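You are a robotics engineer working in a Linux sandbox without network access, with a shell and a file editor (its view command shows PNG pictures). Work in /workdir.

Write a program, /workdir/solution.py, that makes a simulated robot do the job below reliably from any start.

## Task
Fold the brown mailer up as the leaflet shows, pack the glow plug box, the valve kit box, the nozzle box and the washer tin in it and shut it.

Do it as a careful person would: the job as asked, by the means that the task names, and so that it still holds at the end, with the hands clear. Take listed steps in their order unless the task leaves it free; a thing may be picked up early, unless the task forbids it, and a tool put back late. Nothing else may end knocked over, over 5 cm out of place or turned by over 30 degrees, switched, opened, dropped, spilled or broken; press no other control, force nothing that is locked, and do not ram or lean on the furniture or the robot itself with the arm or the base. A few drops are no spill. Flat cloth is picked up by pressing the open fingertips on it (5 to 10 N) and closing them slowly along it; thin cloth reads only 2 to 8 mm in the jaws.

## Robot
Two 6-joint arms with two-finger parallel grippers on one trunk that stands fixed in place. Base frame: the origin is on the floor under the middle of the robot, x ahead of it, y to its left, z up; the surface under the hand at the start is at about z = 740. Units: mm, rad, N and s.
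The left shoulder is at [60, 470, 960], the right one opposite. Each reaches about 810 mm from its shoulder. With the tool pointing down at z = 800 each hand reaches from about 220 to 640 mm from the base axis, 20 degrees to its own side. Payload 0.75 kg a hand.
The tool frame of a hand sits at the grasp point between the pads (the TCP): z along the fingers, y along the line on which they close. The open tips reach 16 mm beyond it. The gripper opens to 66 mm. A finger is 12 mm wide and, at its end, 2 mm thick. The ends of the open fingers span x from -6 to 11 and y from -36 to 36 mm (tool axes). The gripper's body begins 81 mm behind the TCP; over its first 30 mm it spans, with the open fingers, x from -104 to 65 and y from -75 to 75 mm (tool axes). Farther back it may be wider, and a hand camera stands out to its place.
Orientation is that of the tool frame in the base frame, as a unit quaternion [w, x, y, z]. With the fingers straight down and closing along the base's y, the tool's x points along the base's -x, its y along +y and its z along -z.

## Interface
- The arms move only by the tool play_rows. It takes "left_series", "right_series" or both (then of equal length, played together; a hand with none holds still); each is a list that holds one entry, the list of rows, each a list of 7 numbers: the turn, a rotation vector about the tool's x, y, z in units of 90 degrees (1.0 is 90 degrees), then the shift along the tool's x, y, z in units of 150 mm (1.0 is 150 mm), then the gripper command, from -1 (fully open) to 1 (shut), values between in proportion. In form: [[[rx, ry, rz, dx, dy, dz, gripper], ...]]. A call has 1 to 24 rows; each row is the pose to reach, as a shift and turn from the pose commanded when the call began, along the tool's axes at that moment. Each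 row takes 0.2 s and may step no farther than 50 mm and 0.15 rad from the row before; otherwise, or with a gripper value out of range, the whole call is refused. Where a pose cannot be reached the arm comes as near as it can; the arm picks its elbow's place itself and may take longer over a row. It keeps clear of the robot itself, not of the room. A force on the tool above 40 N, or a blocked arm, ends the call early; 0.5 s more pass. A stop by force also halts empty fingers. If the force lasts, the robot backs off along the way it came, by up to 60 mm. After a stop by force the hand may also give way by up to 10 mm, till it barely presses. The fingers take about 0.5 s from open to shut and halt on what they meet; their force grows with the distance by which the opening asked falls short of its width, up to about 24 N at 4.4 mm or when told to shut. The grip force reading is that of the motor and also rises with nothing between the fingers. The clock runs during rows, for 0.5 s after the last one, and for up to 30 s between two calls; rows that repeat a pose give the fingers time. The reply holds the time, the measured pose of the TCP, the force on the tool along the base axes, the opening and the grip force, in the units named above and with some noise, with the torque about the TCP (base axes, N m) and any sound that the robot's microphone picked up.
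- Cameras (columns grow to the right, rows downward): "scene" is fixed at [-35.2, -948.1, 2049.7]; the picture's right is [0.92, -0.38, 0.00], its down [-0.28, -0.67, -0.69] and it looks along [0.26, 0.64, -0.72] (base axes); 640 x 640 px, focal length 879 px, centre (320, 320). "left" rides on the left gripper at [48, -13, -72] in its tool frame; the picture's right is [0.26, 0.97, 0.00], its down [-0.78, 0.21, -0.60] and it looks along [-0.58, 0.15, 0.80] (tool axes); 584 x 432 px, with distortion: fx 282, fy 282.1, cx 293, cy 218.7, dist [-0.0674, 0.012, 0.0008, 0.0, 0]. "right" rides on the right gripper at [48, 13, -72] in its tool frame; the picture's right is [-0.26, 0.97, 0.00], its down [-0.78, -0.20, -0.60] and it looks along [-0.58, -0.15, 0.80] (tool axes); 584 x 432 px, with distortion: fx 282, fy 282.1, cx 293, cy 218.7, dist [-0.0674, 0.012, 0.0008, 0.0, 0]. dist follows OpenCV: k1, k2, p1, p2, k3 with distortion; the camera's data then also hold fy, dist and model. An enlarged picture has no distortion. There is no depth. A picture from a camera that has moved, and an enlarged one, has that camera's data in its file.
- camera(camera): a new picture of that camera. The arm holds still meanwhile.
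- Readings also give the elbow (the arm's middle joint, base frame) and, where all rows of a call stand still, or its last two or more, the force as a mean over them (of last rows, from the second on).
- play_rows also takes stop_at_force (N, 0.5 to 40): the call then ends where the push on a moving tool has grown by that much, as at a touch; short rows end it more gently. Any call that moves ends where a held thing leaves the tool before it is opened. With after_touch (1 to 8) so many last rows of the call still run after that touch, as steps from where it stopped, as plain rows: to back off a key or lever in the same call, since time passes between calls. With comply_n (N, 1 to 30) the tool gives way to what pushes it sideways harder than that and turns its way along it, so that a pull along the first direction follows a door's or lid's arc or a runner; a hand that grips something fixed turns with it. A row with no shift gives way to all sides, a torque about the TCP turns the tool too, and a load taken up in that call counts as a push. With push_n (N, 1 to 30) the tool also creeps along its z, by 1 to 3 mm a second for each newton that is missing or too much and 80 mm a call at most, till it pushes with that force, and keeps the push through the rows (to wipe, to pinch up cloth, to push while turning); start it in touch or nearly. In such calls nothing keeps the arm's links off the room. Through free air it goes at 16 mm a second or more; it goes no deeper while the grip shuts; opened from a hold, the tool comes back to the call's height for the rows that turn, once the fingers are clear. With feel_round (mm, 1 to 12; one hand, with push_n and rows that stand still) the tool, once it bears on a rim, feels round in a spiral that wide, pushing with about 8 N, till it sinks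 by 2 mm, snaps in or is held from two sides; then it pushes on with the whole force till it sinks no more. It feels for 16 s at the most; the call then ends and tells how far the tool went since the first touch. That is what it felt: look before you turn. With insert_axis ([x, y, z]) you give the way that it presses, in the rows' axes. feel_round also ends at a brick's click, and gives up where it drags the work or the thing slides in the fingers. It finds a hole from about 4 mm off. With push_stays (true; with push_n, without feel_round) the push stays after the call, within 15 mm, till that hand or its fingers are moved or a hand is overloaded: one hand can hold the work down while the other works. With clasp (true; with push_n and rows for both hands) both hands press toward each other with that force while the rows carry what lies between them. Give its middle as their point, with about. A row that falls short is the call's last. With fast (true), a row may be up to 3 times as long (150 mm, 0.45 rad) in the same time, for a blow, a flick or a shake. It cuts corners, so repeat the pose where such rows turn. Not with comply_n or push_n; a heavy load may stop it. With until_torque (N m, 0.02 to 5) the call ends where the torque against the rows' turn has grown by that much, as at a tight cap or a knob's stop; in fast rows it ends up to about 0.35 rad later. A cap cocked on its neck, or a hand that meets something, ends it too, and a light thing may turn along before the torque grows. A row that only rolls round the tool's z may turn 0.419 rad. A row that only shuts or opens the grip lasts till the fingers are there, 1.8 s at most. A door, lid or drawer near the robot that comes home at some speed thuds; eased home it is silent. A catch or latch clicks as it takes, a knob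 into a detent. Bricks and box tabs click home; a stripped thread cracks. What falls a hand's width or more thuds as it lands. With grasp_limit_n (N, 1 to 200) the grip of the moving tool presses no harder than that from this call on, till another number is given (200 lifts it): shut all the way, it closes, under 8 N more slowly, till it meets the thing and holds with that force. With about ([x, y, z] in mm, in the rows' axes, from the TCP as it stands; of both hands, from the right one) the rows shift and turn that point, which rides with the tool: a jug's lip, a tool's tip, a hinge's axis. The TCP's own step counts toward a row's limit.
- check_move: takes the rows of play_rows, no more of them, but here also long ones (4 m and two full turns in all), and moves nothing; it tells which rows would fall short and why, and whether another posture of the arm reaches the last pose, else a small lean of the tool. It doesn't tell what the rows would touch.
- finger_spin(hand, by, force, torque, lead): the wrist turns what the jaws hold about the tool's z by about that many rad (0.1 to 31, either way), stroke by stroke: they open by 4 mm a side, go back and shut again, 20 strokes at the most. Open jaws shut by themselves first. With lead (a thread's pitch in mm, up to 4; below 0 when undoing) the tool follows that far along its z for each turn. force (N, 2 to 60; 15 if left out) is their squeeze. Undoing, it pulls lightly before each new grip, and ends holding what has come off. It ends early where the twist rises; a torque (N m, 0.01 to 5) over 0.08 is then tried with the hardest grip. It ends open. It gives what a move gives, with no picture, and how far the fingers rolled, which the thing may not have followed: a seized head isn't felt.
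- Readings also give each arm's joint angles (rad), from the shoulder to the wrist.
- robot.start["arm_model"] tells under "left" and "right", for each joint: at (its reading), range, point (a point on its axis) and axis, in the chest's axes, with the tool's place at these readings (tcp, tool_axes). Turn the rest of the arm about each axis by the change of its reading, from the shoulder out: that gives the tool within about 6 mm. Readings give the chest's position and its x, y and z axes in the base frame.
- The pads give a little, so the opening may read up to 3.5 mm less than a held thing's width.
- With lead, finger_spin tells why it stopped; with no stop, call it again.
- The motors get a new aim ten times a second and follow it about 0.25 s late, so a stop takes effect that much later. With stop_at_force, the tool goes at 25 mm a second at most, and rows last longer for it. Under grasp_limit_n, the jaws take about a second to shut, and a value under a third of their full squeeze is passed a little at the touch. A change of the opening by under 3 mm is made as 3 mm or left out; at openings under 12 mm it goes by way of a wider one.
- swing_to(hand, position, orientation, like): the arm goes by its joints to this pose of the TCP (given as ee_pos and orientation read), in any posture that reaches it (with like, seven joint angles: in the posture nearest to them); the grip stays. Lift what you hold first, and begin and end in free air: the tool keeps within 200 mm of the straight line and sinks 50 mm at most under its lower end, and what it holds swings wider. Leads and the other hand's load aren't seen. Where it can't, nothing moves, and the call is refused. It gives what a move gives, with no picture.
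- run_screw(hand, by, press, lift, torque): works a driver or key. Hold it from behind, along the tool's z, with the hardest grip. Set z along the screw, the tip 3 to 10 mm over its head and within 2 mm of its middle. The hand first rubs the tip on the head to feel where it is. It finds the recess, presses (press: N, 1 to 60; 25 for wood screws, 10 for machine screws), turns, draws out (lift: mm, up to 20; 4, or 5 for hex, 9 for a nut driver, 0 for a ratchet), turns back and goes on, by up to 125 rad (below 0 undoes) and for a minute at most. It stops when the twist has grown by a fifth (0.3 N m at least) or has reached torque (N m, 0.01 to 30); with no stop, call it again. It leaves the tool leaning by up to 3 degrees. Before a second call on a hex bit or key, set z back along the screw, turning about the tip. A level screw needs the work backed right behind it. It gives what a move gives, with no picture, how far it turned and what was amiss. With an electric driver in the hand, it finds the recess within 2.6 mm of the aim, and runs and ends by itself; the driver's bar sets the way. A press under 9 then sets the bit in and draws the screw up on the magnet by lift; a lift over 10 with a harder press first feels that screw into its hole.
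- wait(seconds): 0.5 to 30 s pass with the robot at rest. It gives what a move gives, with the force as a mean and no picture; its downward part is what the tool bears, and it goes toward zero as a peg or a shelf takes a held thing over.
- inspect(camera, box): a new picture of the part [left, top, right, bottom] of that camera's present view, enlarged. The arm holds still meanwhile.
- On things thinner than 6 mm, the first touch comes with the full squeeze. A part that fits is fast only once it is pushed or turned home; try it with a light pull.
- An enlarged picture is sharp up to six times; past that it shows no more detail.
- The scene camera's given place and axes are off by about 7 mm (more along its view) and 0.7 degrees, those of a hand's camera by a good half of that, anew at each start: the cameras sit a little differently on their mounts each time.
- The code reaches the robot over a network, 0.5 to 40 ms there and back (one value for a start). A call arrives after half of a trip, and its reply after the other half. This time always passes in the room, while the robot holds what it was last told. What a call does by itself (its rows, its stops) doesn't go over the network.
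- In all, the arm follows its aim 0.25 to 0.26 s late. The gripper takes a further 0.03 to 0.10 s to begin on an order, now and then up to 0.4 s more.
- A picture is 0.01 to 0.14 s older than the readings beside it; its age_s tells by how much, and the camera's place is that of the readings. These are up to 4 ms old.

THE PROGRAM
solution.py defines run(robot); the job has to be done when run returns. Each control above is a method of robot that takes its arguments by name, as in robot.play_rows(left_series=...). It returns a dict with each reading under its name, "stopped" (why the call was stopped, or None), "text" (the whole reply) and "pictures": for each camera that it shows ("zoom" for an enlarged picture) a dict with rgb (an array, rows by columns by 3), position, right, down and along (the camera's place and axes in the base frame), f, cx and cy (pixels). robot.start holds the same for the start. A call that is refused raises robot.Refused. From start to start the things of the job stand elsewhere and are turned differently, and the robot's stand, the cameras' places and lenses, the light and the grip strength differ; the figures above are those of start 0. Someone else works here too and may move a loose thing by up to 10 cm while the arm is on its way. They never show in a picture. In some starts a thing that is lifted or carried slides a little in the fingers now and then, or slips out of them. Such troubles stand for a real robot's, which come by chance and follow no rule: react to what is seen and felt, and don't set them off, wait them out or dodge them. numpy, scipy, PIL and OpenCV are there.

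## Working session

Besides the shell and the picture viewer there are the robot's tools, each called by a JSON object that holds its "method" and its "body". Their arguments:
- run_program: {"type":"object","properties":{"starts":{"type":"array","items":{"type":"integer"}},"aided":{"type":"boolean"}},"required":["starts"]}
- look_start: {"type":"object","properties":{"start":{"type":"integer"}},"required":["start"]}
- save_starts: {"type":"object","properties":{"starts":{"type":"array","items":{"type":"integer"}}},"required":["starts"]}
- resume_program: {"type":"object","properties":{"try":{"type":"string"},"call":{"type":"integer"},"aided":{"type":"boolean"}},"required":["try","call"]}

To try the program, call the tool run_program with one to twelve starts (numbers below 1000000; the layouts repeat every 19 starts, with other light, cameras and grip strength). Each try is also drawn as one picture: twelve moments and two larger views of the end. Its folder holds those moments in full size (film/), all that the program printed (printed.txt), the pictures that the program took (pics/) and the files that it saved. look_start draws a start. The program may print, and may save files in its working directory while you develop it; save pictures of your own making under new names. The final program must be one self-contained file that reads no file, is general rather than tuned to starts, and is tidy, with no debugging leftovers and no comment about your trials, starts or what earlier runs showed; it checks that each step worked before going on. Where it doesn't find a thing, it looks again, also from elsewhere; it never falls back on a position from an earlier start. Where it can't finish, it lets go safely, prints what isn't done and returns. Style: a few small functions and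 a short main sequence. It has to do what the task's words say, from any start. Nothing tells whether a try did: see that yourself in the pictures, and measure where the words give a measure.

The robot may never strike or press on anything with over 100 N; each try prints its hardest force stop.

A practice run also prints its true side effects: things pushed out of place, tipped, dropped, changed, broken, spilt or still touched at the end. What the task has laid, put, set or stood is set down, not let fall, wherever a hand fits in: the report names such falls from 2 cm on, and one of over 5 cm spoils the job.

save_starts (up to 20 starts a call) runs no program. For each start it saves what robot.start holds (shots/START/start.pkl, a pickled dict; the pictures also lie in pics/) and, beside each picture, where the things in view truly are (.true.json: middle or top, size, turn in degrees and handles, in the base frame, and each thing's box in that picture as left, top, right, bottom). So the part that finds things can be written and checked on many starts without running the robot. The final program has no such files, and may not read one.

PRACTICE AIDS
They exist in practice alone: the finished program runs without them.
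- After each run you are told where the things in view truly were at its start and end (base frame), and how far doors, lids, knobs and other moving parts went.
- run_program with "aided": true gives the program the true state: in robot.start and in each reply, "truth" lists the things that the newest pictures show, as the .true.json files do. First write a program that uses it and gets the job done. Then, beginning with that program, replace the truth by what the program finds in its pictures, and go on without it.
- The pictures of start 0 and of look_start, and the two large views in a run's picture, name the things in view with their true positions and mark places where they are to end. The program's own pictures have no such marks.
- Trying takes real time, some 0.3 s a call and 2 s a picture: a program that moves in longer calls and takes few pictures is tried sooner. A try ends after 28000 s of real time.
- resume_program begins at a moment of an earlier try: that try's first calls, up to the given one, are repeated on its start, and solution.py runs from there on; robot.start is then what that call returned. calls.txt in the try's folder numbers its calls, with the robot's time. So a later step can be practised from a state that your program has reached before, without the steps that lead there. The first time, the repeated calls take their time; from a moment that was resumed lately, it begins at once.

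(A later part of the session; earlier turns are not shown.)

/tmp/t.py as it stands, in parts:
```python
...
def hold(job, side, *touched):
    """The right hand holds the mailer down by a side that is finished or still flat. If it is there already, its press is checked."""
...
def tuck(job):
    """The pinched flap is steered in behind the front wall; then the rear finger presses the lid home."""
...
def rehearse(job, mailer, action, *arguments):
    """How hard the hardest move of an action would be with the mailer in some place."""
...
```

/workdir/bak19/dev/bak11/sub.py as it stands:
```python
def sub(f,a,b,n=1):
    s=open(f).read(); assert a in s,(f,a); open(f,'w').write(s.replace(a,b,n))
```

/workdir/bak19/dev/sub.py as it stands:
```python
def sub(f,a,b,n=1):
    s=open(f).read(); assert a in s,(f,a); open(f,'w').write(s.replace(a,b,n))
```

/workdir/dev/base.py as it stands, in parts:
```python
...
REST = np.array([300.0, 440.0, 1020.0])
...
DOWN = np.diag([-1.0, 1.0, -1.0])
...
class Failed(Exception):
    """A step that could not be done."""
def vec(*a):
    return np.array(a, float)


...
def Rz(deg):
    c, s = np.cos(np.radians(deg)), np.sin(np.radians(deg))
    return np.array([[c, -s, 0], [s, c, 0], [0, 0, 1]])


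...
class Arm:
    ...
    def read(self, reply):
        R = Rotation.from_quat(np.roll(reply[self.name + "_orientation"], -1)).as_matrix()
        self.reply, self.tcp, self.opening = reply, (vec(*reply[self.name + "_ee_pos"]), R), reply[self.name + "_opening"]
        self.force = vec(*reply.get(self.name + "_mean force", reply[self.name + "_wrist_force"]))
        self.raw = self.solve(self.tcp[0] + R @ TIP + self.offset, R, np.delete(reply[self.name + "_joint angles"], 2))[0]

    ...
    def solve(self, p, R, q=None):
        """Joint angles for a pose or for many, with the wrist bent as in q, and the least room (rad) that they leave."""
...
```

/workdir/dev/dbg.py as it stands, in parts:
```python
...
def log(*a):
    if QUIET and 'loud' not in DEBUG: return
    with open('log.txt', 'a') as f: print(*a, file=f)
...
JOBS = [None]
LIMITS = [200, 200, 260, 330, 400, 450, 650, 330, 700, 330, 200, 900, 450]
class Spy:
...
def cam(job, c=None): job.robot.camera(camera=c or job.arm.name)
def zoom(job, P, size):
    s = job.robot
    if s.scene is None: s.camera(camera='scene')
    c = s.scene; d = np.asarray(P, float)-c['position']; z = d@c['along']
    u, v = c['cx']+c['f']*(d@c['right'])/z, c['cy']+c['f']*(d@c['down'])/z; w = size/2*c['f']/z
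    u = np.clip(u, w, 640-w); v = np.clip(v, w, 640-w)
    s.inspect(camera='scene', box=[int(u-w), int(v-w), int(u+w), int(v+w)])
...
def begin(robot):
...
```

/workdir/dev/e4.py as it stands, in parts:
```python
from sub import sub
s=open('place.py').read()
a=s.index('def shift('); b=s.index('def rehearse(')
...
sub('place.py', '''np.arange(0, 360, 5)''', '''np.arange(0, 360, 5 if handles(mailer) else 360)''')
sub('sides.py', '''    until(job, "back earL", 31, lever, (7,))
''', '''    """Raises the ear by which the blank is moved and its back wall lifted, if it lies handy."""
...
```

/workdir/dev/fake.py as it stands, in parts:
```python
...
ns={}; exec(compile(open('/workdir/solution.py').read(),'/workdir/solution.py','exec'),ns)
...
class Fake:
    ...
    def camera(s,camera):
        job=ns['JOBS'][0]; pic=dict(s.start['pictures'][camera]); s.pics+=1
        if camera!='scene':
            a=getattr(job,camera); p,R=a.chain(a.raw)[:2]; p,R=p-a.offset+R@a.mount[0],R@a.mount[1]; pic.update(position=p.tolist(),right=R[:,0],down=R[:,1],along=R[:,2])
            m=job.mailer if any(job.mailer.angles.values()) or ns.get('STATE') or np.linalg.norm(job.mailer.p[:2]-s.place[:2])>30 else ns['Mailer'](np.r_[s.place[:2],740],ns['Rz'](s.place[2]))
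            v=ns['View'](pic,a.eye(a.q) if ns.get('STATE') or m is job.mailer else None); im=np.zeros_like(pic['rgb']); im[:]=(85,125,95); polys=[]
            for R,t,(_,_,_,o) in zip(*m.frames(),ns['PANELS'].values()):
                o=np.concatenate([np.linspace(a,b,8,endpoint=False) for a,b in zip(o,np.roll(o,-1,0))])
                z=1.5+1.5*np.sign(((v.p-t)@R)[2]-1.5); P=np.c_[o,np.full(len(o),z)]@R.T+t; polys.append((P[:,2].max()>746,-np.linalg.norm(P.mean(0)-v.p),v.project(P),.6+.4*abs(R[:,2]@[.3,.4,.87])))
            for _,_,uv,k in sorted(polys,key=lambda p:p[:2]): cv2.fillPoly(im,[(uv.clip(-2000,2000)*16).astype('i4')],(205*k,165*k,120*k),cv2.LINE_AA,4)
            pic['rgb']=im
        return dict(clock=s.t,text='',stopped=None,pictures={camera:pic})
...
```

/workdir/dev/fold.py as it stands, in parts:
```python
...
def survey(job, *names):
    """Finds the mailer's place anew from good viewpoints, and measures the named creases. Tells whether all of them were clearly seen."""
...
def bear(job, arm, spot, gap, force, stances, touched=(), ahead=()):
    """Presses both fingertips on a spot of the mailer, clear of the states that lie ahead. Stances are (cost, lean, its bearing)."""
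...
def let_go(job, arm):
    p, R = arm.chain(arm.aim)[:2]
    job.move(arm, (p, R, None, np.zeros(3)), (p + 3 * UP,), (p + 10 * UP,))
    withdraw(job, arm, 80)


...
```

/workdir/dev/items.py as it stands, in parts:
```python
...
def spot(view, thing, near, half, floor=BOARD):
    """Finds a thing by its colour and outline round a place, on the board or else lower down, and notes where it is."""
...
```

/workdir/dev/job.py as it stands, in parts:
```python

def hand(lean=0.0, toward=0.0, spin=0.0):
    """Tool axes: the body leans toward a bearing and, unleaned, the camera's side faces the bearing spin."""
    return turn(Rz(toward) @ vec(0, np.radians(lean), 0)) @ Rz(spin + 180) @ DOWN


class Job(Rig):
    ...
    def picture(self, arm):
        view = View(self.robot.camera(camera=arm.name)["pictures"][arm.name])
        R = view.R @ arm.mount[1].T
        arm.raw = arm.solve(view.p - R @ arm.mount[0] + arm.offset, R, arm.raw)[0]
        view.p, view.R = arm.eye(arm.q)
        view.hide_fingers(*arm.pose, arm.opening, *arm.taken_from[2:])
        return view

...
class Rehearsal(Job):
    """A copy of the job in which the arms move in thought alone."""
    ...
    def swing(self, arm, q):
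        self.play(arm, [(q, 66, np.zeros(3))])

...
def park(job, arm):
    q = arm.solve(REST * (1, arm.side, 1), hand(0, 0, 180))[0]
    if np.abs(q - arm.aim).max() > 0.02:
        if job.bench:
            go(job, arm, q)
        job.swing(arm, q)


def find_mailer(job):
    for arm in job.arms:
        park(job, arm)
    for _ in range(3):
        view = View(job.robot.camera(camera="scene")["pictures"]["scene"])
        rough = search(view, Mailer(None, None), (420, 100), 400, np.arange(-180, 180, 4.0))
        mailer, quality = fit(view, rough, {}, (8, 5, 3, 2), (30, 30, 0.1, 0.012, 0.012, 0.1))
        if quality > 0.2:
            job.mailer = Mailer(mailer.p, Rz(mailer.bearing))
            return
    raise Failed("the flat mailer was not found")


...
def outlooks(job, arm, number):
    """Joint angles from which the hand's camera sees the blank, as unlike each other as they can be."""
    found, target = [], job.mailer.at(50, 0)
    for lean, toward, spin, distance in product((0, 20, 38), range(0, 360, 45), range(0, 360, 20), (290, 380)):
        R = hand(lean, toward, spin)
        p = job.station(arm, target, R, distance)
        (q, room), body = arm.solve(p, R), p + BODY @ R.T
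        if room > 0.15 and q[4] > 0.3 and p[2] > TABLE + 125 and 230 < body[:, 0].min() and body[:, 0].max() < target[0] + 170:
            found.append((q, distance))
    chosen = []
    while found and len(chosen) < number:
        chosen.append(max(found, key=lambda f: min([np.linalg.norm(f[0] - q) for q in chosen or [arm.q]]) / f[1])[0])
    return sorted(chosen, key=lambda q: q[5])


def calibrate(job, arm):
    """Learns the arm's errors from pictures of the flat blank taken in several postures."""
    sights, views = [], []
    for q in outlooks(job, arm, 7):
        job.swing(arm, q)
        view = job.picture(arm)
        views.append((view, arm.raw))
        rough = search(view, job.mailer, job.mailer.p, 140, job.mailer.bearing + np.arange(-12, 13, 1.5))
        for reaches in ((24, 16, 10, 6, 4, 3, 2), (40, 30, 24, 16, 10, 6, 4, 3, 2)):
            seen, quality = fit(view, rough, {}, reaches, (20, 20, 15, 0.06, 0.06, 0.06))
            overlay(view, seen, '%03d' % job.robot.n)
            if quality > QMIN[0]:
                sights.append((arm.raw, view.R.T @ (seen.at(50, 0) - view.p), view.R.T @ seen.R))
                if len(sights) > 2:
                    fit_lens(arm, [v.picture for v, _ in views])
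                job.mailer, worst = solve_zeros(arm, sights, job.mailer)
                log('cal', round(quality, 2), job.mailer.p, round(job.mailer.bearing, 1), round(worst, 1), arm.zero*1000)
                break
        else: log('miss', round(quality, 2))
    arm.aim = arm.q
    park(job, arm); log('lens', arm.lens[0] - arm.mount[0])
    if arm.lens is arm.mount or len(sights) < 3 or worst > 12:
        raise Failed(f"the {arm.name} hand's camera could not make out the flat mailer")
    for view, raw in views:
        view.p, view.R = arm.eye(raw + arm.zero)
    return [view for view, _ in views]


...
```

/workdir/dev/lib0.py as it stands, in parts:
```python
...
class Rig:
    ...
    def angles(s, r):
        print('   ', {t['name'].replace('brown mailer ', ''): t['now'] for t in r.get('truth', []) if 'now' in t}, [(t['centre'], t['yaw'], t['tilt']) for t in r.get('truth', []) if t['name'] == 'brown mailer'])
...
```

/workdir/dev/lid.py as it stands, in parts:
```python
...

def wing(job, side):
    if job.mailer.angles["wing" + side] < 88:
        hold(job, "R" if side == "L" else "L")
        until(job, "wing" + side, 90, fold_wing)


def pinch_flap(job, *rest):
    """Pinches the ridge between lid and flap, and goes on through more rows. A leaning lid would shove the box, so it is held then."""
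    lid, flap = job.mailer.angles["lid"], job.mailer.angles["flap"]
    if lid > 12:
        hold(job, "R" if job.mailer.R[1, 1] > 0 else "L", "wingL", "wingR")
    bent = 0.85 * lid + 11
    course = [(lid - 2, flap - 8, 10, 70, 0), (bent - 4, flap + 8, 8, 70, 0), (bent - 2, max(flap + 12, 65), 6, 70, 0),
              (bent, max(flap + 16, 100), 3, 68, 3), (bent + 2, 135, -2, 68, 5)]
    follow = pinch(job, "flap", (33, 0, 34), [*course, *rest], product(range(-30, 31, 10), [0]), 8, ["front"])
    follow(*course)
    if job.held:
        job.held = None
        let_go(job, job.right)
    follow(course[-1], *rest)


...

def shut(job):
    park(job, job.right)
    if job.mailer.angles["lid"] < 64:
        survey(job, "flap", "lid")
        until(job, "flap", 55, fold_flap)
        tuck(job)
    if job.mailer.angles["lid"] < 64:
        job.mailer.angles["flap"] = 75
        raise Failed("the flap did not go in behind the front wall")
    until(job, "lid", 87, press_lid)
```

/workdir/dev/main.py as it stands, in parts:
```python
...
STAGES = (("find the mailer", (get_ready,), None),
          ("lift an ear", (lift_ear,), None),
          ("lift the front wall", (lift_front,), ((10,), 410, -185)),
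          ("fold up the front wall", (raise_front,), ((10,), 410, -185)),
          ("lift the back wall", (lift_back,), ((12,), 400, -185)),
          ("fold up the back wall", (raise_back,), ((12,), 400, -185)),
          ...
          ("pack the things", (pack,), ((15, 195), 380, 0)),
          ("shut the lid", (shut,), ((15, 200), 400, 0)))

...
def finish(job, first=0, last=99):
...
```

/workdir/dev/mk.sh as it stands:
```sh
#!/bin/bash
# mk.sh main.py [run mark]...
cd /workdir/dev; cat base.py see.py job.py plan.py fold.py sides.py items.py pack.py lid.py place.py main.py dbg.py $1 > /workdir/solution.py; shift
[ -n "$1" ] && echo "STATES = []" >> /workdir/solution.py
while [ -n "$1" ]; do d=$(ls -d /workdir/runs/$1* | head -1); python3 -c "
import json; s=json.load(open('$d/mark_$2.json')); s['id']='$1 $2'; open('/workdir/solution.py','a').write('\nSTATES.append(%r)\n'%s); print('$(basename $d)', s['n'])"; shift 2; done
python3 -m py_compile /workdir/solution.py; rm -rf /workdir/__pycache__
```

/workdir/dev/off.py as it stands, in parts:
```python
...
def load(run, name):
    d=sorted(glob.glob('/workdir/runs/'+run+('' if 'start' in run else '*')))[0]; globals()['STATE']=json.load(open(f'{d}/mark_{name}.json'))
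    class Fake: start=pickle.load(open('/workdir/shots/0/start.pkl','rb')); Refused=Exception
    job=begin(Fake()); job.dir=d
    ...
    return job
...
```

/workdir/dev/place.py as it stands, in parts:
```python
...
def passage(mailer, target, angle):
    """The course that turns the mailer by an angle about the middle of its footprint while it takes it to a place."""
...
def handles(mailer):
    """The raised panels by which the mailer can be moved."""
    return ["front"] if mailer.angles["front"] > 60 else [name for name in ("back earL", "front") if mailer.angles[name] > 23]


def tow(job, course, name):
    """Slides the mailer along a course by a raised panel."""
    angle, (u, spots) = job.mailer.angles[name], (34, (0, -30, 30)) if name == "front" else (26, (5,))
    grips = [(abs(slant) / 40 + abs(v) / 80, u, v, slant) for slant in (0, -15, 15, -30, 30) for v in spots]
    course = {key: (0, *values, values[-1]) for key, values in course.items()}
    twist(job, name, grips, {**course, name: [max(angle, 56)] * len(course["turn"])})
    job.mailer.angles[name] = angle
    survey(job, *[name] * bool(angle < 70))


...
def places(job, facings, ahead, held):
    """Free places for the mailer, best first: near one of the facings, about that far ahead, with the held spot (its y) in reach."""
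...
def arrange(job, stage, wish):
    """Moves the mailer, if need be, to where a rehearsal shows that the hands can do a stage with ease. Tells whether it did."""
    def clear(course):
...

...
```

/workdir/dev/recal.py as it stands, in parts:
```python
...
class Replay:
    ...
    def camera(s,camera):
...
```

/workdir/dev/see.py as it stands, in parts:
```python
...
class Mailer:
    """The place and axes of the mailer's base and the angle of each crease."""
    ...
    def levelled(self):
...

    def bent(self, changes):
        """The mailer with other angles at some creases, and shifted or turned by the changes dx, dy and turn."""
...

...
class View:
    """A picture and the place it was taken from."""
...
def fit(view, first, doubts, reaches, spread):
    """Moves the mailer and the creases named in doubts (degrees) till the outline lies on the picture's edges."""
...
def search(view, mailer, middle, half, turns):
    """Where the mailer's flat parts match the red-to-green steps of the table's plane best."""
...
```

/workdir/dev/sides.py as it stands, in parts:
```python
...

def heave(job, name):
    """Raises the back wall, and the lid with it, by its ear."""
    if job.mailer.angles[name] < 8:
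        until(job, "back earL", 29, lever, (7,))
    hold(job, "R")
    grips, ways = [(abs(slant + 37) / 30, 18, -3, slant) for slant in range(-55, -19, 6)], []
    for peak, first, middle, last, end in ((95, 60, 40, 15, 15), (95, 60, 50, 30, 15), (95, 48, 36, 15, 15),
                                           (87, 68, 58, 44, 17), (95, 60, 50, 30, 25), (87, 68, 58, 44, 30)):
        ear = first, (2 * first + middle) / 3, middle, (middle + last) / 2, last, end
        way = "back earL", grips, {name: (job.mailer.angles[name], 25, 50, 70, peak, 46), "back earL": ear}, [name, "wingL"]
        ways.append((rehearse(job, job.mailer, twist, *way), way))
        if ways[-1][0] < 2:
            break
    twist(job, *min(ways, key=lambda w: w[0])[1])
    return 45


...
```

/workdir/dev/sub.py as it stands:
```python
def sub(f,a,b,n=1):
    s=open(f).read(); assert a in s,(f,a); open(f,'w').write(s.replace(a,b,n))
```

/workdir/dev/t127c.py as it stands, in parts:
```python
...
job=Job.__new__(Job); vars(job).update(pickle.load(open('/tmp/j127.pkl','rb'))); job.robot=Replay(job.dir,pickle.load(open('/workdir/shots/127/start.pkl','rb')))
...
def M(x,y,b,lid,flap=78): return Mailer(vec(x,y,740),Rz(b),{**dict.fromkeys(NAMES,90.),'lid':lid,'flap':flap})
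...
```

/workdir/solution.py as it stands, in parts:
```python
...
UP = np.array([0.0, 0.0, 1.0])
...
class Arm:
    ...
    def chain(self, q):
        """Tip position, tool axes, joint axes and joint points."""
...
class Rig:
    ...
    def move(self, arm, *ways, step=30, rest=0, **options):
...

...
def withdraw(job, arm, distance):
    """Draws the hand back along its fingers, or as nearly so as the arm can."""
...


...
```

```bash
cd /workdir/dev; cat > t127d.py <<'E'
exec(open('/workdir/dev/t127c.py').read().split('for st in')[0])
m=job.mailer=M(400,178,200,30)
r=Rehearsal(job,m)
try: hold(r,'L','wingL','wingR')
except Failed as e: print(e)
def h(job,lean,skew,gap,spot):
    s=1 if job.mailer.R[1,1]<0 else -1
    bear(job, job.right, (spot[0],spot[1]*s,61), gap, 20, [(0,lean,90*s+skew)], [*job.locked,'wingL','wingR'])
    job.mailer.angles['lid']=job.mailer.angles['lid']; job.held='L' if s>0 else 'R'
    tuck(job)
for st in ((441,178,214,14),(400,178,200,14),(400,178,200,50),(385,178,195,50),(430,178,195,50)):
    m=job.mailer=M(*st); out=[]
    for lean,skew in ((55,0),(55,-16),(55,-30),(40,0),(30,0),(30,-16),(20,0),(10,0),(0,0)):
        a=rehearse(job,m,h,lean,skew,48,(-14,86)); out.append('%d/%d:%s'%(lean,skew,np.array(SCAN)))
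    print(st,*out)
E
python3 t127d.py
```

```text
choose 6 None
  why (62, 90, 0) 1 |[ 0.4  1.1  1.1 -1.6]
  why (62, 90, 0) -1 |[ 0.4 -2.  -1.1  1.6]
  why (62, 90, 180) 1 room=16.0|[0.5 1.1 1.1 1.5]room=16.0
  why (62, 90, 180) -1 |[ 0.5 -2.  -1.1 -1.6]
the right hand has no way to get there
(441, 178, 214, 14) 55/0:[] 55/-16:[] 55/-30:[] 40/0:[] 30/0:[] 30/-16:[] 20/0:[] 10/0:[] 0/0:[]
(400, 178, 200, 14) 55/0:[] 55/-16:[0.7 0.5] 55/-30:[1.1 0.5] 40/0:[] 30/0:[] 30/-16:[] 20/0:[] 10/0:[] 0/0:[]
(400, 178, 200, 50) 55/0:[] 55/-16:[2.  0.4] 55/-30:[] 40/0:[] 30/0:[] 30/-16:[] 20/0:[] 10/0:[] 0/0:[]
(385, 178, 195, 50) 55/0:[0.8 0.3] 55/-16:[1.8 0.3] 55/-30:[] 40/0:[0.8 0.4] 30/0:[] 30/-16:[] 20/0:[] 10/0:[] 0/0:[]
(430, 178, 195, 50) 55/0:[] 55/-16:[2.1 0.7] 55/-30:[] 40/0:[] 30/0:[] 30/-16:[] 20/0:[] 10/0:[] 0/0:[]
```

```bash
cd /workdir/dev; python3 - <<'E'
from sub import sub
sub('job.py','''def find_mailer(job):
    for arm in job.arms:
        park(job, arm)
    for _ in range(3):
        view = View(job.robot.camera(camera="scene")["pictures"]["scene"])
        rough = search(view, Mailer(None, None), (420, 100), 400, np.arange(-180, 180, 4.0))
        mailer, quality = fit(view, rough, {}, (8, 5, 3, 2), (30, 30, 0.1, 0.012, 0.012, 0.1))
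        if quality > 0.2:
            job.mailer = Mailer(mailer.p, Rz(mailer.bearing))
            return
    raise Failed("the flat mailer was not found")
''','''def overviews(job):
    """Pictures of the table: from the fixed camera, then from the left hand at several places."""
    for arm in job.arms:
        park(job, arm)
    yield View(job.robot.camera(camera="scene")["pictures"]["scene"])
    for y in (380, 200, 20):
        job.swing(job.left, job.left.solve(vec(REST[0], y, REST[2]), DOWN)[0])
        view = job.picture(job.left)
        park(job, job.left)
        yield view


def find_mailer(job):
    for view in overviews(job):
        rough = search(view, Mailer(None, None), (420, 100), 400, np.arange(-180, 180, 4.0))
        mailer, quality = fit(view, rough, {}, (24, 16, 10, 6, 4, 3, 2), UNCALIBRATED)
        if quality > 0.4:
            return mailer.levelled()
    raise Failed("the flat mailer was not found")
''')
sub('job.py','    find_mailer(job)\n','    job.mailer = find_mailer(job)\n')
sub('job.py','reaches, (20, 20, 15, 0.06, 0.06, 0.06))','reaches, UNCALIBRATED)')
sub('job.py','''

def hand(lean''','''

UNCALIBRATED = 20, 20, 15, 0.06, 0.06, 0.06  # how far off (mm, rad) the blank may seem before a camera's errors are known


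def hand(lean''')
sub('job.py','''    for lean, toward, spin, distance in product((0, 20, 38), range(0, 360, 45), range(0, 360, 20), (290, 380)):
''','''    for distance, lean, toward, spin in product((290, 380, 450), (0, 20, 38), range(0, 360, 45), range(0, 360, 20)):
        if distance > 400 and len(found) >= 5:
            break
''')
sub('place.py','''    return ["front"] if mailer.angles["front"] > 60 else [name for name in ("back earL", "front") if mailer.angles[name] > 23]
''','''    names = ("front", "flap") if mailer.angles["front"] > 60 else ("back earL", "front")
    return [name for name in names if mailer.angles[name] > 23]
''')
sub('place.py','''    course = {key: (0, *values''','''    if name == "flap":
        grips = [(1, 26, 0.75 * slant, slant) for slant in range(-75, 76, 15)]
    course = {key: (0, *values''')
sub('place.py','''    survey(job, *[name] * bool(angle < 70))''','''    survey(job, *[name] * bool(angle < 70), *["lid"] * (name == "flap"))''')
sub('lid.py','''def wing(job, side):
    if job.mailer.angles["wing" + side] < 88:''','''def wing(job, side, least=88):
    if job.mailer.angles["wing" + side] < least:''')
sub('lid.py','''    if job.held:
        job.held = None
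        let_go(job, job.right)
    follow(course[-1]''','''    unhold(job)
    follow(course[-1]''')
sub('lid.py','''def shut(job):
''','''def shut(job):
    unhold(job)
''')
sub('sides.py','''def heave(job''','''def unhold(job):
    if job.held:
        job.held = None
        let_go(job, job.right)


def heave(job''')
sub('main.py','''          ("shut the lid"''','''          ("check the wings", (survey, "wingL", "wingR"), None),
          ("refold the left wing", (wing, "L", 83), ((-8,), 385, -82)),
          ("refold the right wing", (wing, "R", 83), ((172,), 385, 82)),
          ("shut the lid"''')
E
cat > t127e.py <<'E'
exec(open('/workdir/dev/t127c.py').read().split('for st in')[0])
import time
def trial(m,k):
    job.mailer=m; r=Rehearsal(job,m); t=time.time(); QUIET.append(1)
    try:
        a=arrange(r,*STAGES[k][1:]); c1=r.costs[1:]; r.costs=[0]; STAGES[k][1][0](r,*STAGES[k][1][1:]); print('  ',a,np.array(c1),r.mailer.p,round(r.mailer.bearing),np.array(r.costs[1:]),round(time.time()-t,1))
    except Failed as e: print('  ',e,round(time.time()-t,1))
    QUIET.pop()
for st in ((441,178,214,14),(400,178,200,14),(400,178,200,30),(400,178,200,50),(400,178,200,50,46),(420,178,195,50,46),(441,178,214,50),(350,178,195,50,46),(420,200,15,50,46),(450,240,15,50,46),(450,240,15,30,78)):
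    print(st); trial(M(*st),-1)
for st in ((384,180,196),(400,200,15),(400,130,195)):
    for k,n in ((-3,'wingL'),(-2,'wingR')):
        print(st,n); trial(M(*st,0,0).bent({n:73}),k)
E
python3 t127e.py
```

```text
Still running in the background as job /tmp/bash_jobs.1000/fb59aed28ec5 (pid 22143).
```

```bash
cat /tmp/bash_jobs.1000/fb59aed28ec5/stdout /tmp/bash_jobs.1000/fb59aed28ec5/stderr; top -bn1 | head -12; which py-spy
```

```text
top - 20:02:04 up 23:17,  0 users,  load average: 1.02, 0.94, 0.58
Tasks: 74 total, 2 running, 72 sleep, 0 d-sleep, 0 stopped, 0 zombie
%Cpu(s): 51.2 us,  0.0 sy,  0.0 ni, 48.8 id,  0.0 wa,  0.0 hi,  0.0 si,  0.0 st 
MiB Mem :   3987.2 total,   3487.7 free,    475.8 used,    282.4 buff/cache     
MiB Swap:      0.0 total,      0.0 free,      0.0 used.   3511.4 avail Mem 

  PID USER      PR  NI    VIRT    RES    SHR S  %CPU  %MEM     TIME+ COMMAND
22147 agent     20   0  428256 111672  51224 R  99.2   2.7   9:47.77 python3.13
    1 root      10 -10   69496  15456   9960 S   0.0   0.4   4:21.17 process_a+
    2 root      20   0       0      0      0 S   0.0   0.0   0:00.01 kthreadd
    3 root      20   0       0      0      0 S   0.0   0.0   0:00.00 pool_work+
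    4 root       0 -20       0      0      0 I   0.0   0.0   0:00.00 kworker/R+which: no py-spy in (/usr/local/sbin:/usr/local/bin:/usr/sbin:/usr/bin:/sbin:/bin)
```

```bash
kill -INT 22147; sleep 2; cat /tmp/bash_jobs.1000/fb59aed28ec5/stdout; tail -30 /tmp/bash_jobs.1000/fb59aed28ec5/stderr | grep File
```

```text
(441, 178, 214, 14)
   True [1.5] [396. 180. 740.] -161 [1.5 0.4] 6.7
(400, 178, 200, 14)
   True [1.6] [396. 180. 740.] -165 [1.4 0.4] 11.8
(400, 178, 200, 30)
   True [3.7] [396. 180. 740.] -165 [1.4 0.4] 19.5
(400, 178, 200, 50)
   there is no place where the hands can do it 127.5
(400, 178, 200, 50, 46)
   True [1.2] [396. 180. 740.] -165 [1.4 0.3 1.4 0.4] 12.0
(420, 178, 195, 50, 46)
   False [] [420. 178. 740.] -165 [1.5 0.4 1.5 0.6] 1.1
(441, 178, 214, 50)
   there is no place where the hands can do it 122.5
(350, 178, 195, 50, 46)
   False [] [350. 178. 740.] -165 [0.8 0.1 0.8 0.1] 0.4
(420, 200, 15, 50, 46)
   False [] [420. 200. 740.] 15 [1.4 0.2 1.4 1.1] 1.1
(450, 240, 15, 50, 46)
   there is no place where the hands can do it 137.2
(450, 240, 15, 30, 78)
   there is no place where the hands can do it 137.9
(384, 180, 196) wingL
   True [0.] [384. 174. 740.] -9 [1.9 0.9] 2.9
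(384, 180, 196) wingR
   False [] [384. 180. 740.] -164 [1.3 1.5] 1.5
(400, 200, 15) wingL
   False [] [400. 200. 740.] 15 [1.  0.3] 0.3
(400, 200, 15) wingR
   True [0.] [384. 174. 740.] 170 [0.9 0.5] 2.1
(400, 130, 195) wingL
   True [0.1] [384. 174. 740.] -10 [1.2 0.9] 2.5
(400, 130, 195) wingR
   False [] [400. 130. 740.] -165 [1.1 1.1] 1.1bash: kill: (22147) - No such process
```

```bash
cd /workdir/dev; python3 - <<'E'
from sub import sub
sub('place.py','''[(1, 26, 0.75 * slant, slant) for slant in range(-75, 76, 15)]''','''[(1, 30, 0.66 * slant, slant) for slant in range(-90, 91, 15)]''')
E
cat > t127f.py <<'E'
exec(open('/workdir/dev/t127c.py').read().split('for st in')[0])
for st in ((441,178,214,14),(400,178,200,30),(400,178,200,50),(400,178,200,50,46),(441,178,214,50),(441,178,214,50,60),(450,240,15,50,46),(450,240,15,30,78),(450,200,15,14,78)):
    m=job.mailer=M(*st); WHY.clear()
    print(st,round(rehearse(job,m,tow,passage(m,M(390,170,190,0),-10),'flap'),1),WHY)
m=job.mailer=M(450,240,15,50,46)
with suppress(Failed): tow(Rehearsal(job,m),passage(m,M(390,170,190,0),-10),'flap')
E
timeout 200 python3 -u t127f.py
```

```text
(441, 178, 214, 14) 1.1 []
(400, 178, 200, 30) 3.8 []
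(400, 178, 200, 50) inf [Failed('the left hand has no way to get there'), 1]
(400, 178, 200, 50, 46) 1.0 []
(441, 178, 214, 50) inf [Failed('the left hand has no way to get there'), 1]
(441, 178, 214, 50, 60) 1.6 []
(450, 240, 15, 50, 46) 4.8 []
(450, 240, 15, 30, 78) inf [Failed('the left hand has no way to get there'), 1]
(450, 200, 15, 14, 78) inf [Failed('the left hand has no way to get there'), 1]
choose 4.79 [30, 49.5, 75, -1]
  why [30, 49.5, 75, -1] 1 room=3.7||||||||
  why [30, 49.5, 75, -1] -1 ||||||||
  why (30, -59.400000000000006, -90, -1) 1 [ 0.2 -1.2  2.7 -2.5]room=16.0|[ 0.2 -1.2  2.7 -2.5]|[ 0.2 -1.2  2.7 -2.5]|[ 0.2 -1.2  2.7 -2.5]|[ 0.2 -1.2  2.7 -2.5]room=16.0|[ 0.2 -1.2  2.7 -2.5]room=16.0|[ 0.2 -1.2  2.7 -2.5]room=16.0|[ 0.2 -1.2  2.7 -2.5]room=16.0|[ 0.2 -1.2  2.7 -2.5]room=16.0
  why (30, -59.400000000000006, -90, -1) -1 [ 0.2  1.9 -2.7  0.6]|[ 0.2  1.9 -2.7  0.6]|[ 0.2  1.9 -2.7  0.7]|[ 0.2  1.9 -2.7  0.7]|[ 0.2  1.9 -2.7  0.7]|[ 0.2  1.9 -2.7  0.7]|[ 0.2  1.9 -2.7  0.7]|[ 0.2  1.9 -2.7  0.7]|[ 0.2  1.9 -2.7  0.7]
  why (30, -59.400000000000006, -90, 1) 1 [ 0.2 -1.3  2.7  0.6]room=16.0|[ 0.2 -1.3  2.7  0.6]|[ 0.2 -1.2  2.7  0.6]|[ 0.2 -1.2  2.7  0.6]|[ 0.2 -1.2  2.7  0.6]room=5.0|[ 0.2 -1.2  2.7  0.7]room=16.0|[ 0.2 -1.2  2.7  0.7]room=16.0|[ 0.2 -1.2  2.7  0.7]room=16.0|[ 0.2 -1.2  2.7  0.7]room=16.0
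  why (30, -59.400000000000006, -90, 1) -1 [ 0.2  1.9 -2.7 -2.5]|[ 0.2  1.9 -2.7 -2.5]|[ 0.2  1.9 -2.7 -2.5]|[ 0.2  1.9 -2.7 -2.5]|[ 0.2  1.9 -2.7 -2.5]|[ 0.2  1.9 -2.7 -2.5]|[ 0.2  1.9 -2.7 -2.5]|[ 0.2  1.9 -2.7 -2.5]|[ 0.2  1.9 -2.7 -2.5]
gripped 2
```

```bash
cd /workdir/dev; python3 - <<'E'
from sub import sub
sub('lid.py','''    if lid > 12:
        hold(job, "R" if job.mailer.R[1, 1] > 0 else "L", "wingL", "wingR")
''','''    if lid > 12:
        steady(job)
''')
sub('lid.py','''def pinch_flap(job, *rest):''','''def steady(job):
    """The right hand holds the box by the nearer side wall; where it cannot, the work counts as hard."""
    grip = "R" if job.mailer.R[1, 1] > 0 else "L", "wingL", "wingR"
    if rehearse(job, job.mailer, hold, *grip) < 4:
        hold(job, *grip)
    else:
        job.costs.append(4)


def pinch_flap(job, *rest):''')
sub('dbg.py','200, 900, 450]','200, 900, 200, 400, 400, 900]')
E
cat > m23.py <<'E'
def run(robot):
    global tuck, overviews
    job = begin(robot); k = int(round(robot.start['left_ee_pos'][0] * 10 + robot.start['right_ee_pos'][1] * 10)) % 4; log('SCENARIO', k)
    good, views, done = tuck, overviews, []
    def tuck(job):
        if not job.real or done: return good(job)
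        done.append(1); log('FORCED tuck')
        if k // 2:
            pinch_flap(job, (40, 80, 0, 60, 5), (58, 60, 0, 30, 5), (70, 40, 0, 0, 3), (82, 30, 0, 0, 3), (88, 0, 0, 0, 3)); let_go(job, job.arm)
        else:
            pinch_flap(job, (45, 135, -3, 68, 5)); p, R = job.arm.chain(job.arm.aim)[:2]
            job.move(job.arm, (p + vec(40, 0, 0), Rz(15) @ R), step=6, rest=8); job.move(job.arm, (None, None, 66, 0 * UP), rest=2); withdraw(job, job.arm, 80)
        job.mailer.angles.update(flap=90, lid=88); survey(job, "lid")
    def overviews(job):
        for i, v in enumerate(views(job)):
            if i or k % 3: yield v
    try:
        finish(job, 0, 13)
        if not job.things:
            job.mailer.angles['wing' + 'LR'[k % 2]] = 82; log('FORCED wing')
            finish(job, 13)
    except RuntimeError as e:
        if 'overtime' not in str(e): raise
    cam(job, 'scene'); zoom(job, job.mailer.p, 500)
E
sed -i 's/^for st in ((441,178,214,14).*$/for st in ((441,178,214,14),(400,178,200,50),(450,240,15,50,46),(424,174,6,20),(384,174,-9,50,46),(384,174,-9,0,0),(384,174,170,0,0)):/' t127e.py; timeout 300 python3 -u t127e.py | head -14; ./mk.sh m23.py; python3 lint.py /workdir/solution.py
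```

```text
(441, 178, 214, 14)
   True [1.2] [396. 180. 740.] -161 [1.5 0.4] 7.5
(400, 178, 200, 50)
   False [] [400. 178. 740.] -160 [4.  0.4] 21.1
(450, 240, 15, 50, 46)
   False [] [450. 240. 740.] 15 [4. 0. 4. 0.] 22.5
(424, 174, 6, 20)
   False [] [424. 174. 740.] 6 [0.7 0.9] 0.8
(384, 174, -9, 50, 46)
   True [1.] [396. 180. 740.] 16 [0.9 0.2 0.9 0.8] 5.9
(384, 174, -9, 0, 0)
   False [] [384. 174. 740.] -9 [0.9 0.6 0.7] 1.4
(384, 174, 170, 0, 0)
   True [0.] [396. 180. 740.] -160 [1.  0.  0.4] 2.5
undefined begin STATES
unused globals {'PARTS', 'truth', 'w_', 's_', 'run', 'STROKES', 'draw_bench', 'dots'}
unused in press_lid {'name'}
unused in show {'Ra'}
unused in predicted {'R'}
unused in wait {'seconds'}
unused in __getattr__ {'line'}
unused in call {'line'}
attrs never read {'last'} methods {'__getattr__'}
['Refused', 'T', 'camera', 'clock', 'limit', 'n', 'play_rows', 'robot', 'start', 'swing_to', 'wait']Traceback (most recent call last):
  File "/workdir/dev/t127e.py", line 13, in <module>
    print(st,n); trial(M(*st,0,0).bent({n:73}),k)
                 ~~~~~^^^^^^^^^^^^^^^^^^^^^^^^^^^
  File "/workdir/dev/t127e.py", line 6, in trial
    a=arrange(r,*STAGES[k][1:]); c1=r.costs[1:]; r.costs=[0]; STAGES[k][1][0](r,*STAGES[k][1][1:]); print('  ',a,np.array(c1),r.mailer.p,round(r.mailer.bearing),np.array(r.costs[1:]),round(time.time()-t,1))
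                                                                                                    ~~~~~^^^^^^^^^^^^^^^^^^^^^^^^^^^^^^^^^^^^^^^^^^^^^^^^^^^^^^^^^^^^^^^^^^^^^^^^^^^^^^^^^^^^^^^^^^^^^^^^^^^^^
BrokenPipeError: [Errno 32] Broken pipe
```

```bash
cd /workdir/dev; cat > t127g.py <<'E'
exec(open('/workdir/dev/t127c.py').read().split('for st in')[0])
def a(job): pinch_flap(job, (40, 80, 0, 60, 5), (58, 60, 0, 30, 5), (70, 40, 0, 0, 3), (82, 30, 0, 0, 3), (88, 0, 0, 0, 3)); let_go(job, job.arm)
def b(job):
    pinch_flap(job, (45, 135, -3, 68, 5)); p, R = job.arm.chain(job.arm.aim)[:2]
    job.move(job.arm, (p + vec(40, 0, 0), Rz(15) @ R), step=6, rest=8); job.move(job.arm, (None, None, 66, 0 * UP), rest=2); withdraw(job, job.arm, 80)
for st in ((384,174,-9,3,60),(396,180,200,3,60)):
    for f in (a,b): WHY.clear(); job.mailer=M(*st); print(st,rehearse(job,M(*st),f),WHY)
for n in range(8):
    s=pickle.load(open('/workdir/shots/%d/start.pkl'%n,'rb')); print(n,int(round(s['left_ee_pos'][0] * 10 + s['right_ee_pos'][1] * 10)) % 4,end='; ')
E
python3 t127g.py; for n in 0 1 2; do OMP_NUM_THREADS=1 timeout 45 python3 fake.py $n; head -4 /tmp/fk/log.txt; grep -c . /tmp/fk/log.txt; grep 'mark\|FAIL' /tmp/fk/log.txt; done
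```

```text
(384, 174, -9, 3, 60) 0.5061980217336559 []
(384, 174, -9, 3, 60) 0.5921816873634602 []
(396, 180, 200, 3, 60) 0 []
(396, 180, 200, 3, 60) 0 []
0 0; 1 3; 2 0; 3 2; 4 2; 5 0; 6 3; 7 0; 0 FAILED AttributeError("'NoneType' object has no attribute 'angles'") [('run', 1909), ('finish', 1750), ('attempt', 1740), ('get_ready', 680), ('find_mailer', 556), ('overviews', 1906), ('overviews', 550), ('picture', 502), ('call', 1772), ('camera', 46)]
SCENARIO 0
1
1 FAILED AttributeError("'NoneType' object has no attribute 'angles'") [('run', 1909), ('finish', 1750), ('attempt', 1740), ('get_ready', 680), ('find_mailer', 556), ('overviews', 1906), ('overviews', 550), ('picture', 502), ('call', 1772), ('camera', 46)]
SCENARIO 3
1
2 FAILED AttributeError("'NoneType' object has no attribute 'angles'") [('run', 1909), ('finish', 1750), ('attempt', 1740), ('get_ready', 680), ('find_mailer', 556), ('overviews', 1906), ('overviews', 550), ('picture', 502), ('call', 1772), ('camera', 46)]
SCENARIO 0
1
```

```bash
cd /workdir/dev; python3 - <<'E'
from sub import sub
sub('fake.py',"m=job.mailer if any(job.mailer.angles.values()) or ns.get('STATE') or np.linalg.norm(job.mailer.p[:2]-s.place[:2])>30 else","m=job.mailer if job.mailer and (any(job.mailer.angles.values()) or ns.get('STATE') or np.linalg.norm(job.mailer.p[:2]-s.place[:2])>30) else")
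E
for n in 0 15; do OMP_NUM_THREADS=1 timeout 45 python3 fake.py $n; head -4 /tmp/fk/log.txt; grep -c . /tmp/fk/log.txt; grep 'mark\|FAIL' /tmp/fk/log.txt; done; python3 -c "print([(n,n%19) for n in range(138,160)])"
```

```text
SCENARIO 0
cal 0.99 [367.2 223.2 740. ] 4.2 0.0 [ 0.5 -3.9  1.4 -8.4  4.8  1.2]
cal 0.98 [368.  224.7 740. ] 4.1 1.2 [ 0.   0.7  0.2 -1.6  1.  -3. ]
cal 0.98 [368.1 224.3 740. ] 4.2 1.0 [ 0.   1.  -0.  -2.2  1.  -3.5]
169
== mark s0 36 40
== mark s1 66 83.19999999999999
== mark s2 96 126.99999999999997
== mark s3 118 178.89999999999992
== mark s4 137 209.7999999999999
== mark s5 197 328.8999999999999
SCENARIO 3
cal 0.97 [373.3 356.1 740. ] 23.1 0.0 [-0.2 -1.4  1.5 -2.5  4.6  1.3]
cal 0.98 [375.  357.7 740. ] 22.8 0.2 [ 1.3  2.8 -5.3 -6.2  3.8  8.5]
cal 0.95 [375.2 357.1 740. ] 22.9 0.4 [ 0.3  2.4 -5.4 -6.3  5.3  8. ]
189
== mark s0 36 40
== mark s1 66 81.6
== mark s2 96 122.59999999999998
== mark s3 134 205.60000000000002
== mark s4 157 244.3
== mark s5 218 376.1000000000003
[(138, 5), (139, 6), (140, 7), (141, 8), (142, 9), (143, 10), (144, 11), (145, 12), (146, 13), (147, 14), (148, 15), (149, 16), (150, 17), (151, 18), (152, 0), (153, 1), (154, 2), (155, 3), (156, 4), (157, 5), (158, 6), (159, 7)]
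```

{"method": "run_program", "body": {"starts": [129,138,139,140,141,142,143,144,146,148,150,156], "aided": true}}

```text
start 129: the program ran to its end; ended at 1729 s after 736 calls; force stops 0; side effects: none; picture: runs/111_start129/film.png
truly, at the start (base frame, mm): brown mailer middle [375.0, 359.0, 741.0], turned -67.0 degrees; glow plug box middle [571.0, 43.0, 762.0], turned -77.0 degrees; brown mailer inside top [379.0, 360.0, 743.0], turned -67.0 degrees; valve kit box middle [502.0, 61.0, 761.0], turned -77.0 degrees; nozzle box middle [387.0, 49.0, 762.0], turned -83.0 degrees; washer tin middle [450.0, -21.0, 761.0], turned -80.0 degrees; brown mailer back wall middle [451.0, 392.0, 741.0], turned to -0.0 degrees (shut 90.0, open 0.0); brown mailer left back ear middle [405.0, 495.0, 741.0], turned to 0.0 degrees (shut 90.0, open 0.0); brown mailer lid middle [526.0, 424.0, 741.0], turned to -0.0 degrees (shut 90.0, open 0.0); brown mailer right back ear middle [495.0, 287.0, 741.0], turned to 0.0 degrees (shut 90.0, open 0.0); brown mailer left outer wall middle [326.0, 471.0, 741.0], turned to -0.0 degrees (shut 90.0, open 0.0); brown mailer front wall middle [299.0, 326.0, 741.0], turned to 0.0 degrees (shut 90.0, open 0.0); brown mailer right outer wall middle [424.0, 246.0, 741.0], turned to -0.0 degrees (shut 90.0, open 0.0); brown mailer left lid wing middle [486.0, 519.0, 741.0], turned to 0.0 degrees (shut 90.0, open 0.0); brown mailer left wall top middle [314.0, 501.0, 741.0], turned to 0.0 degrees (shut 90.0, open 0.0); brown mailer right lid wing middle [568.0, 329.0, 741.0], turned to 0.0 degrees (shut 90.0, open 0.0)
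truly, at the end (base frame, mm): brown mailer left wall top middle [335.0, 312.0, 799.0], turned to 94.6 degrees (shut 90.0, open 0.0); brown mailer left outer wall middle [334.0, 315.0, 771.0], turned to 89.6 degrees (shut 90.0, open 0.0); brown mailer left lid wing middle [338.0, 304.0, 776.0], turned to 90.2 degrees (shut 90.0, open 0.0); brown mailer left inner wall middle [336.0, 308.0, 770.0], turned to 84.6 degrees (shut 90.0, open 0.0); brown mailer lid middle [359.0, 225.0, 797.0], turned to 91.2 degrees (shut 90.0, open 0.0); brown mailer front wall middle [307.0, 211.0, 770.0], turned to 89.1 degrees (shut 90.0, open 0.0); brown mailer tuck flap middle [310.0, 211.0, 769.0], turned to 88.4 degrees (shut 90.0, open 0.0); brown mailer back wall middle [411.0, 239.0, 771.0], turned to 91.3 degrees (shut 90.0, open 0.0); brown mailer right wall top middle [383.0, 138.0, 799.0], turned to 94.8 degrees (shut 90.0, open 0.0); orange t-shirt middle [274.0, 720.0, 783.0], its own corners (two of the hem, then the upper outer ends) [[159.0, 690.0, 749.0], [307.0, 745.0, 745.0], [208.0, 583.0, 756.0], [178.0, 778.0, 749.0]], the middle of its top edge [416.0, 684.0, 746.0], 14% lying open; brown mailer right lid wing middle [381.0, 148.0, 776.0], turned to 93.2 degrees (shut 90.0, open 0.0); brown mailer right inner wall middle [382.0, 142.0, 770.0], turned to 84.4 degrees (shut 90.0, open 0.0); brown mailer right outer wall middle [384.0, 135.0, 771.0], turned to 89.5 degrees (shut 90.0, open 0.0); laundry tray middle [283.0, 714.0, 762.0], turned -75.0 degrees; blue cloth middle [478.0, -206.0, 758.0], its own corners [[586.0, -146.0, 751.0], [564.0, -232.0, 741.0], [381.0, -215.0, 741.0], [462.0, -117.0, 748.0]], 26% lying open
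truly, parts that move: brown mailer back wall turns from 90 (shut) to 0 (open) degrees: -0 at the start, -0.2 to 148.1 on the way, 91.3 at the end; brown mailer left back ear turns from 90 (shut) to 0 (open) degrees: 0 at the start, -30.2 to 151.1 on the way, 89.5 at the end; brown mailer lid turns from 90 (shut) to 0 (open) degrees: -0 at the start, -3.8 to 91.2 on the way, 91.2 at the end; brown mailer right back ear turns from 90 (shut) to 0 (open) degrees: 0 at the start, -27.8 to 159.8 on the way, 89.5 at the end; brown mailer left outer wall turns from 90 (shut) to 0 (open) degrees: -0 at the start, -0.1 to 90.5 on the way, 89.6 at the end; brown mailer front wall turns from 90 (shut) to 0 (open) degrees: 0 at the start, 0 to 147.7 on the way, 89.1 at the end; brown mailer right outer wall turns from 90 (shut) to 0 (open) degrees: -0 at the start, -0.6 to 90.6 on the way, 89.5 at the end; brown mailer left lid wing turns from 90 (shut) to 0 (open) degrees: 0 at the start, -9.8 to 163.8 on the way, 90.2 at the end
Could not pack the things (attempt 1 of 4): the mailer does not seem to be where it was
Could not shut the lid (attempt 1 of 4): the flap did not go in behind the front wall

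start 138: the program ran to its end; ended at 1873 s after 768 calls; force stops 4, the hardest at 40 N; side effects: none; picture: runs/111_start138/film.png
truly, at the start (base frame, mm): brown mailer middle [372.0, 10.0, 741.0], turned -89.0 degrees; glow plug box middle [288.0, -296.0, 762.0], turned 87.0 degrees; brown mailer inside top [376.0, 10.0, 743.0], turned -89.0 degrees; valve kit box middle [348.0, -333.0, 761.0], turned 87.0 degrees; nozzle box middle [462.0, -354.0, 762.0], turned 81.0 degrees; washer tin middle [422.0, -269.0, 761.0], turned 84.0 degrees; brown mailer front wall middle [290.0, 8.0, 741.0], turned to 0.0 degrees (shut 90.0, open 0.0); brown mailer right front ear middle [293.0, -105.0, 741.0], turned to -0.0 degrees (shut 90.0, open 0.0); brown mailer right outer wall middle [375.0, -113.0, 741.0], turned to -0.0 degrees (shut 90.0, open 0.0); spares board middle [379.0, -306.0, 746.0], turned 84.0 degrees; brown mailer right wall top middle [375.0, -145.0, 741.0], turned to 0.0 degrees (shut 90.0, open 0.0); brown mailer left front ear middle [289.0, 122.0, 741.0], turned to -0.0 degrees (shut 90.0, open 0.0); blue cloth middle [291.0, -491.0, 758.0], its own corners [[414.0, -477.0, 751.0], [360.0, -548.0, 741.0], [197.0, -462.0, 741.0], [310.0, -402.0, 748.0]], 26% lying open; brown mailer right inner wall middle [376.0, -177.0, 741.0], turned to 0.0 degrees (shut 90.0, open 0.0); brown mailer back wall middle [456.0, 11.0, 741.0], turned to -0.0 degrees (shut 90.0, open 0.0); brown mailer left outer wall middle [370.0, 132.0, 741.0], turned to -0.0 degrees (shut 90.0, open 0.0)
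truly, at the end (base frame, mm): brown mailer middle [386.0, 23.0, 742.0], turned 85.0 degrees; glow plug box middle [288.0, -296.0, 762.0], turned 87.0 degrees; brown mailer inside top [382.0, 23.0, 744.0], turned 85.0 degrees; valve kit box middle [348.0, -333.0, 761.0], turned 87.0 degrees; nozzle box middle [462.0, -354.0, 762.0], turned 81.0 degrees; washer tin middle [422.0, -269.0, 761.0], turned 84.0 degrees; blue cloth middle [291.0, -491.0, 758.0], its own corners [[414.0, -477.0, 751.0], [360.0, -548.0, 741.0], [197.0, -462.0, 741.0], [310.0, -402.0, 748.0]], 26% lying open; orange t-shirt middle [455.0, 443.0, 783.0], its own corners (two of the hem, then the upper outer ends) [[337.0, 459.0, 749.0], [496.0, 454.0, 745.0], [342.0, 341.0, 756.0], [389.0, 533.0, 749.0]], the middle of its top edge [573.0, 355.0, 746.0], 14% lying open; spares board middle [379.0, -306.0, 746.0], turned 84.0 degrees; laundry tray middle [461.0, 434.0, 762.0], turned -98.0 degrees; brown mailer right lid wing middle [296.0, 135.0, 843.0], turned to 1.0 degrees (shut 90.0, open 0.0); yellow peg middle [561.0, -439.0, 746.0], turned -3.0 degrees; brown mailer right wall top middle [397.0, 152.0, 791.0], turned to 40.8 degrees (shut 90.0, open 0.0); red peg middle [568.0, -390.0, 746.0], turned -12.0 degrees; brown mailer right inner wall middle [395.0, 125.0, 803.0], turned to 68.6 degrees (shut 90.0, open 0.0); brown mailer right back ear middle [351.0, 120.0, 776.0], turned to 82.0 degrees (shut 90.0, open 0.0)
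truly, parts that move: brown mailer front wall turns from 90 (shut) to 0 (open) degrees: 0 at the start, 0 to 138 on the way, 88.1 at the end; brown mailer right front ear turns from 90 (shut) to 0 (open) degrees: -0 at the start, -4.5 to 161.6 on the way, 92.6 at the end; brown mailer right outer wall turns from 90 (shut) to 0 (open) degrees: -0 at the start, -1.5 to 90.8 on the way, 87.7 at the end; brown mailer right wall top turns from 90 (shut) to 0 (open) degrees: 0 at the start, -0.3 to 79.9 on the way, 40.8 at the end; brown mailer left front ear turns from 90 (shut) to 0 (open) degrees: -0 at the start, -4.5 to 160.9 on the way, 89.4 at the end; brown mailer right inner wall turns from 90 (shut) to 0 (open) degrees: 0 at the start, 0 to 116.7 on the way, 68.6 at the end; brown mailer back wall turns from 90 (shut) to 0 (open) degrees: -0 at the start, -0 to 144 on the way, 66.1 at the end; brown mailer left outer wall turns from 90 (shut) to 0 (open) degrees: -0 at the start, -5 to 90.5 on the way, 89.5 at the end
Could not fold the left side (attempt 1 of 4): the left hand cannot reach [577. -75. 927.]
Could not fold the left side (attempt 2 of 4): the mailer does not seem to be where it was
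Could not fold the left wing (attempt 1 of 4): the wingL panel is not in the grip
Could not fold the right side (attempt 1 of 4): the left hand was stopped in row 1 (left hand): the force on the tool passed its limit at 40 N (the readings are from after the stop); the commanded pose is now the measured one
Could not fold the right side (attempt 2 of 4): the left hand was stopped in row 22 (left hand): the force on the tool passed its limit at 40 N (the readings are from after the stop); the commanded pose is now the measured one
Could not fold the right side (attempt 3 of 4): the left hand was stopped in row 16 (left hand): the force on the tool passed its limit at 40 N (the readings are from after the stop); the commanded pose is now the measured one
Could not fold the right side (attempt 4 of 4): the left hand was stopped in row 20 (left hand): the force on the tool passed its limit at 40 N (the readings are from after the stop); the commanded pose is now the measured one
Not done: fold the right side, fold the right wing, find the things, pack the things, check the wings, refold the left wing, refold the right wing, shut the lid

start 139: the program ran to its end; ended at 1580 s after 651 calls; force stops 0; side effects: none; picture: runs/111_start139/film.png
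truly, at the start (base frame, mm): brown mailer middle [377.0, 210.0, 741.0], turned -71.0 degrees; glow plug box middle [332.0, -144.0, 762.0], turned 107.0 degrees; brown mailer inside top [381.0, 211.0, 743.0], turned -71.0 degrees; valve kit box middle [402.0, -158.0, 761.0], turned 107.0 degrees; nozzle box middle [516.0, -138.0, 762.0], turned 101.0 degrees; washer tin middle [449.0, -72.0, 761.0], turned 104.0 degrees; brown mailer front wall middle [299.0, 182.0, 741.0], turned to 0.0 degrees (shut 90.0, open 0.0); brown mailer right front ear middle [337.0, 75.0, 741.0], turned to -0.0 degrees (shut 90.0, open 0.0); brown mailer right outer wall middle [417.0, 94.0, 741.0], turned to -0.0 degrees (shut 90.0, open 0.0); brown mailer right wall top middle [428.0, 63.0, 741.0], turned to 0.0 degrees (shut 90.0, open 0.0); brown mailer left front ear middle [263.0, 290.0, 741.0], turned to -0.0 degrees (shut 90.0, open 0.0); spares board middle [422.0, -122.0, 746.0], turned 104.0 degrees; brown mailer back wall middle [456.0, 237.0, 741.0], turned to -0.0 degrees (shut 90.0, open 0.0); brown mailer right inner wall middle [438.0, 33.0, 741.0], turned to 0.0 degrees (shut 90.0, open 0.0); brown mailer left outer wall middle [337.0, 325.0, 741.0], turned to -0.0 degrees (shut 90.0, open 0.0); brown mailer right back ear middle [491.0, 129.0, 741.0], turned to 0.0 degrees (shut 90.0, open 0.0)
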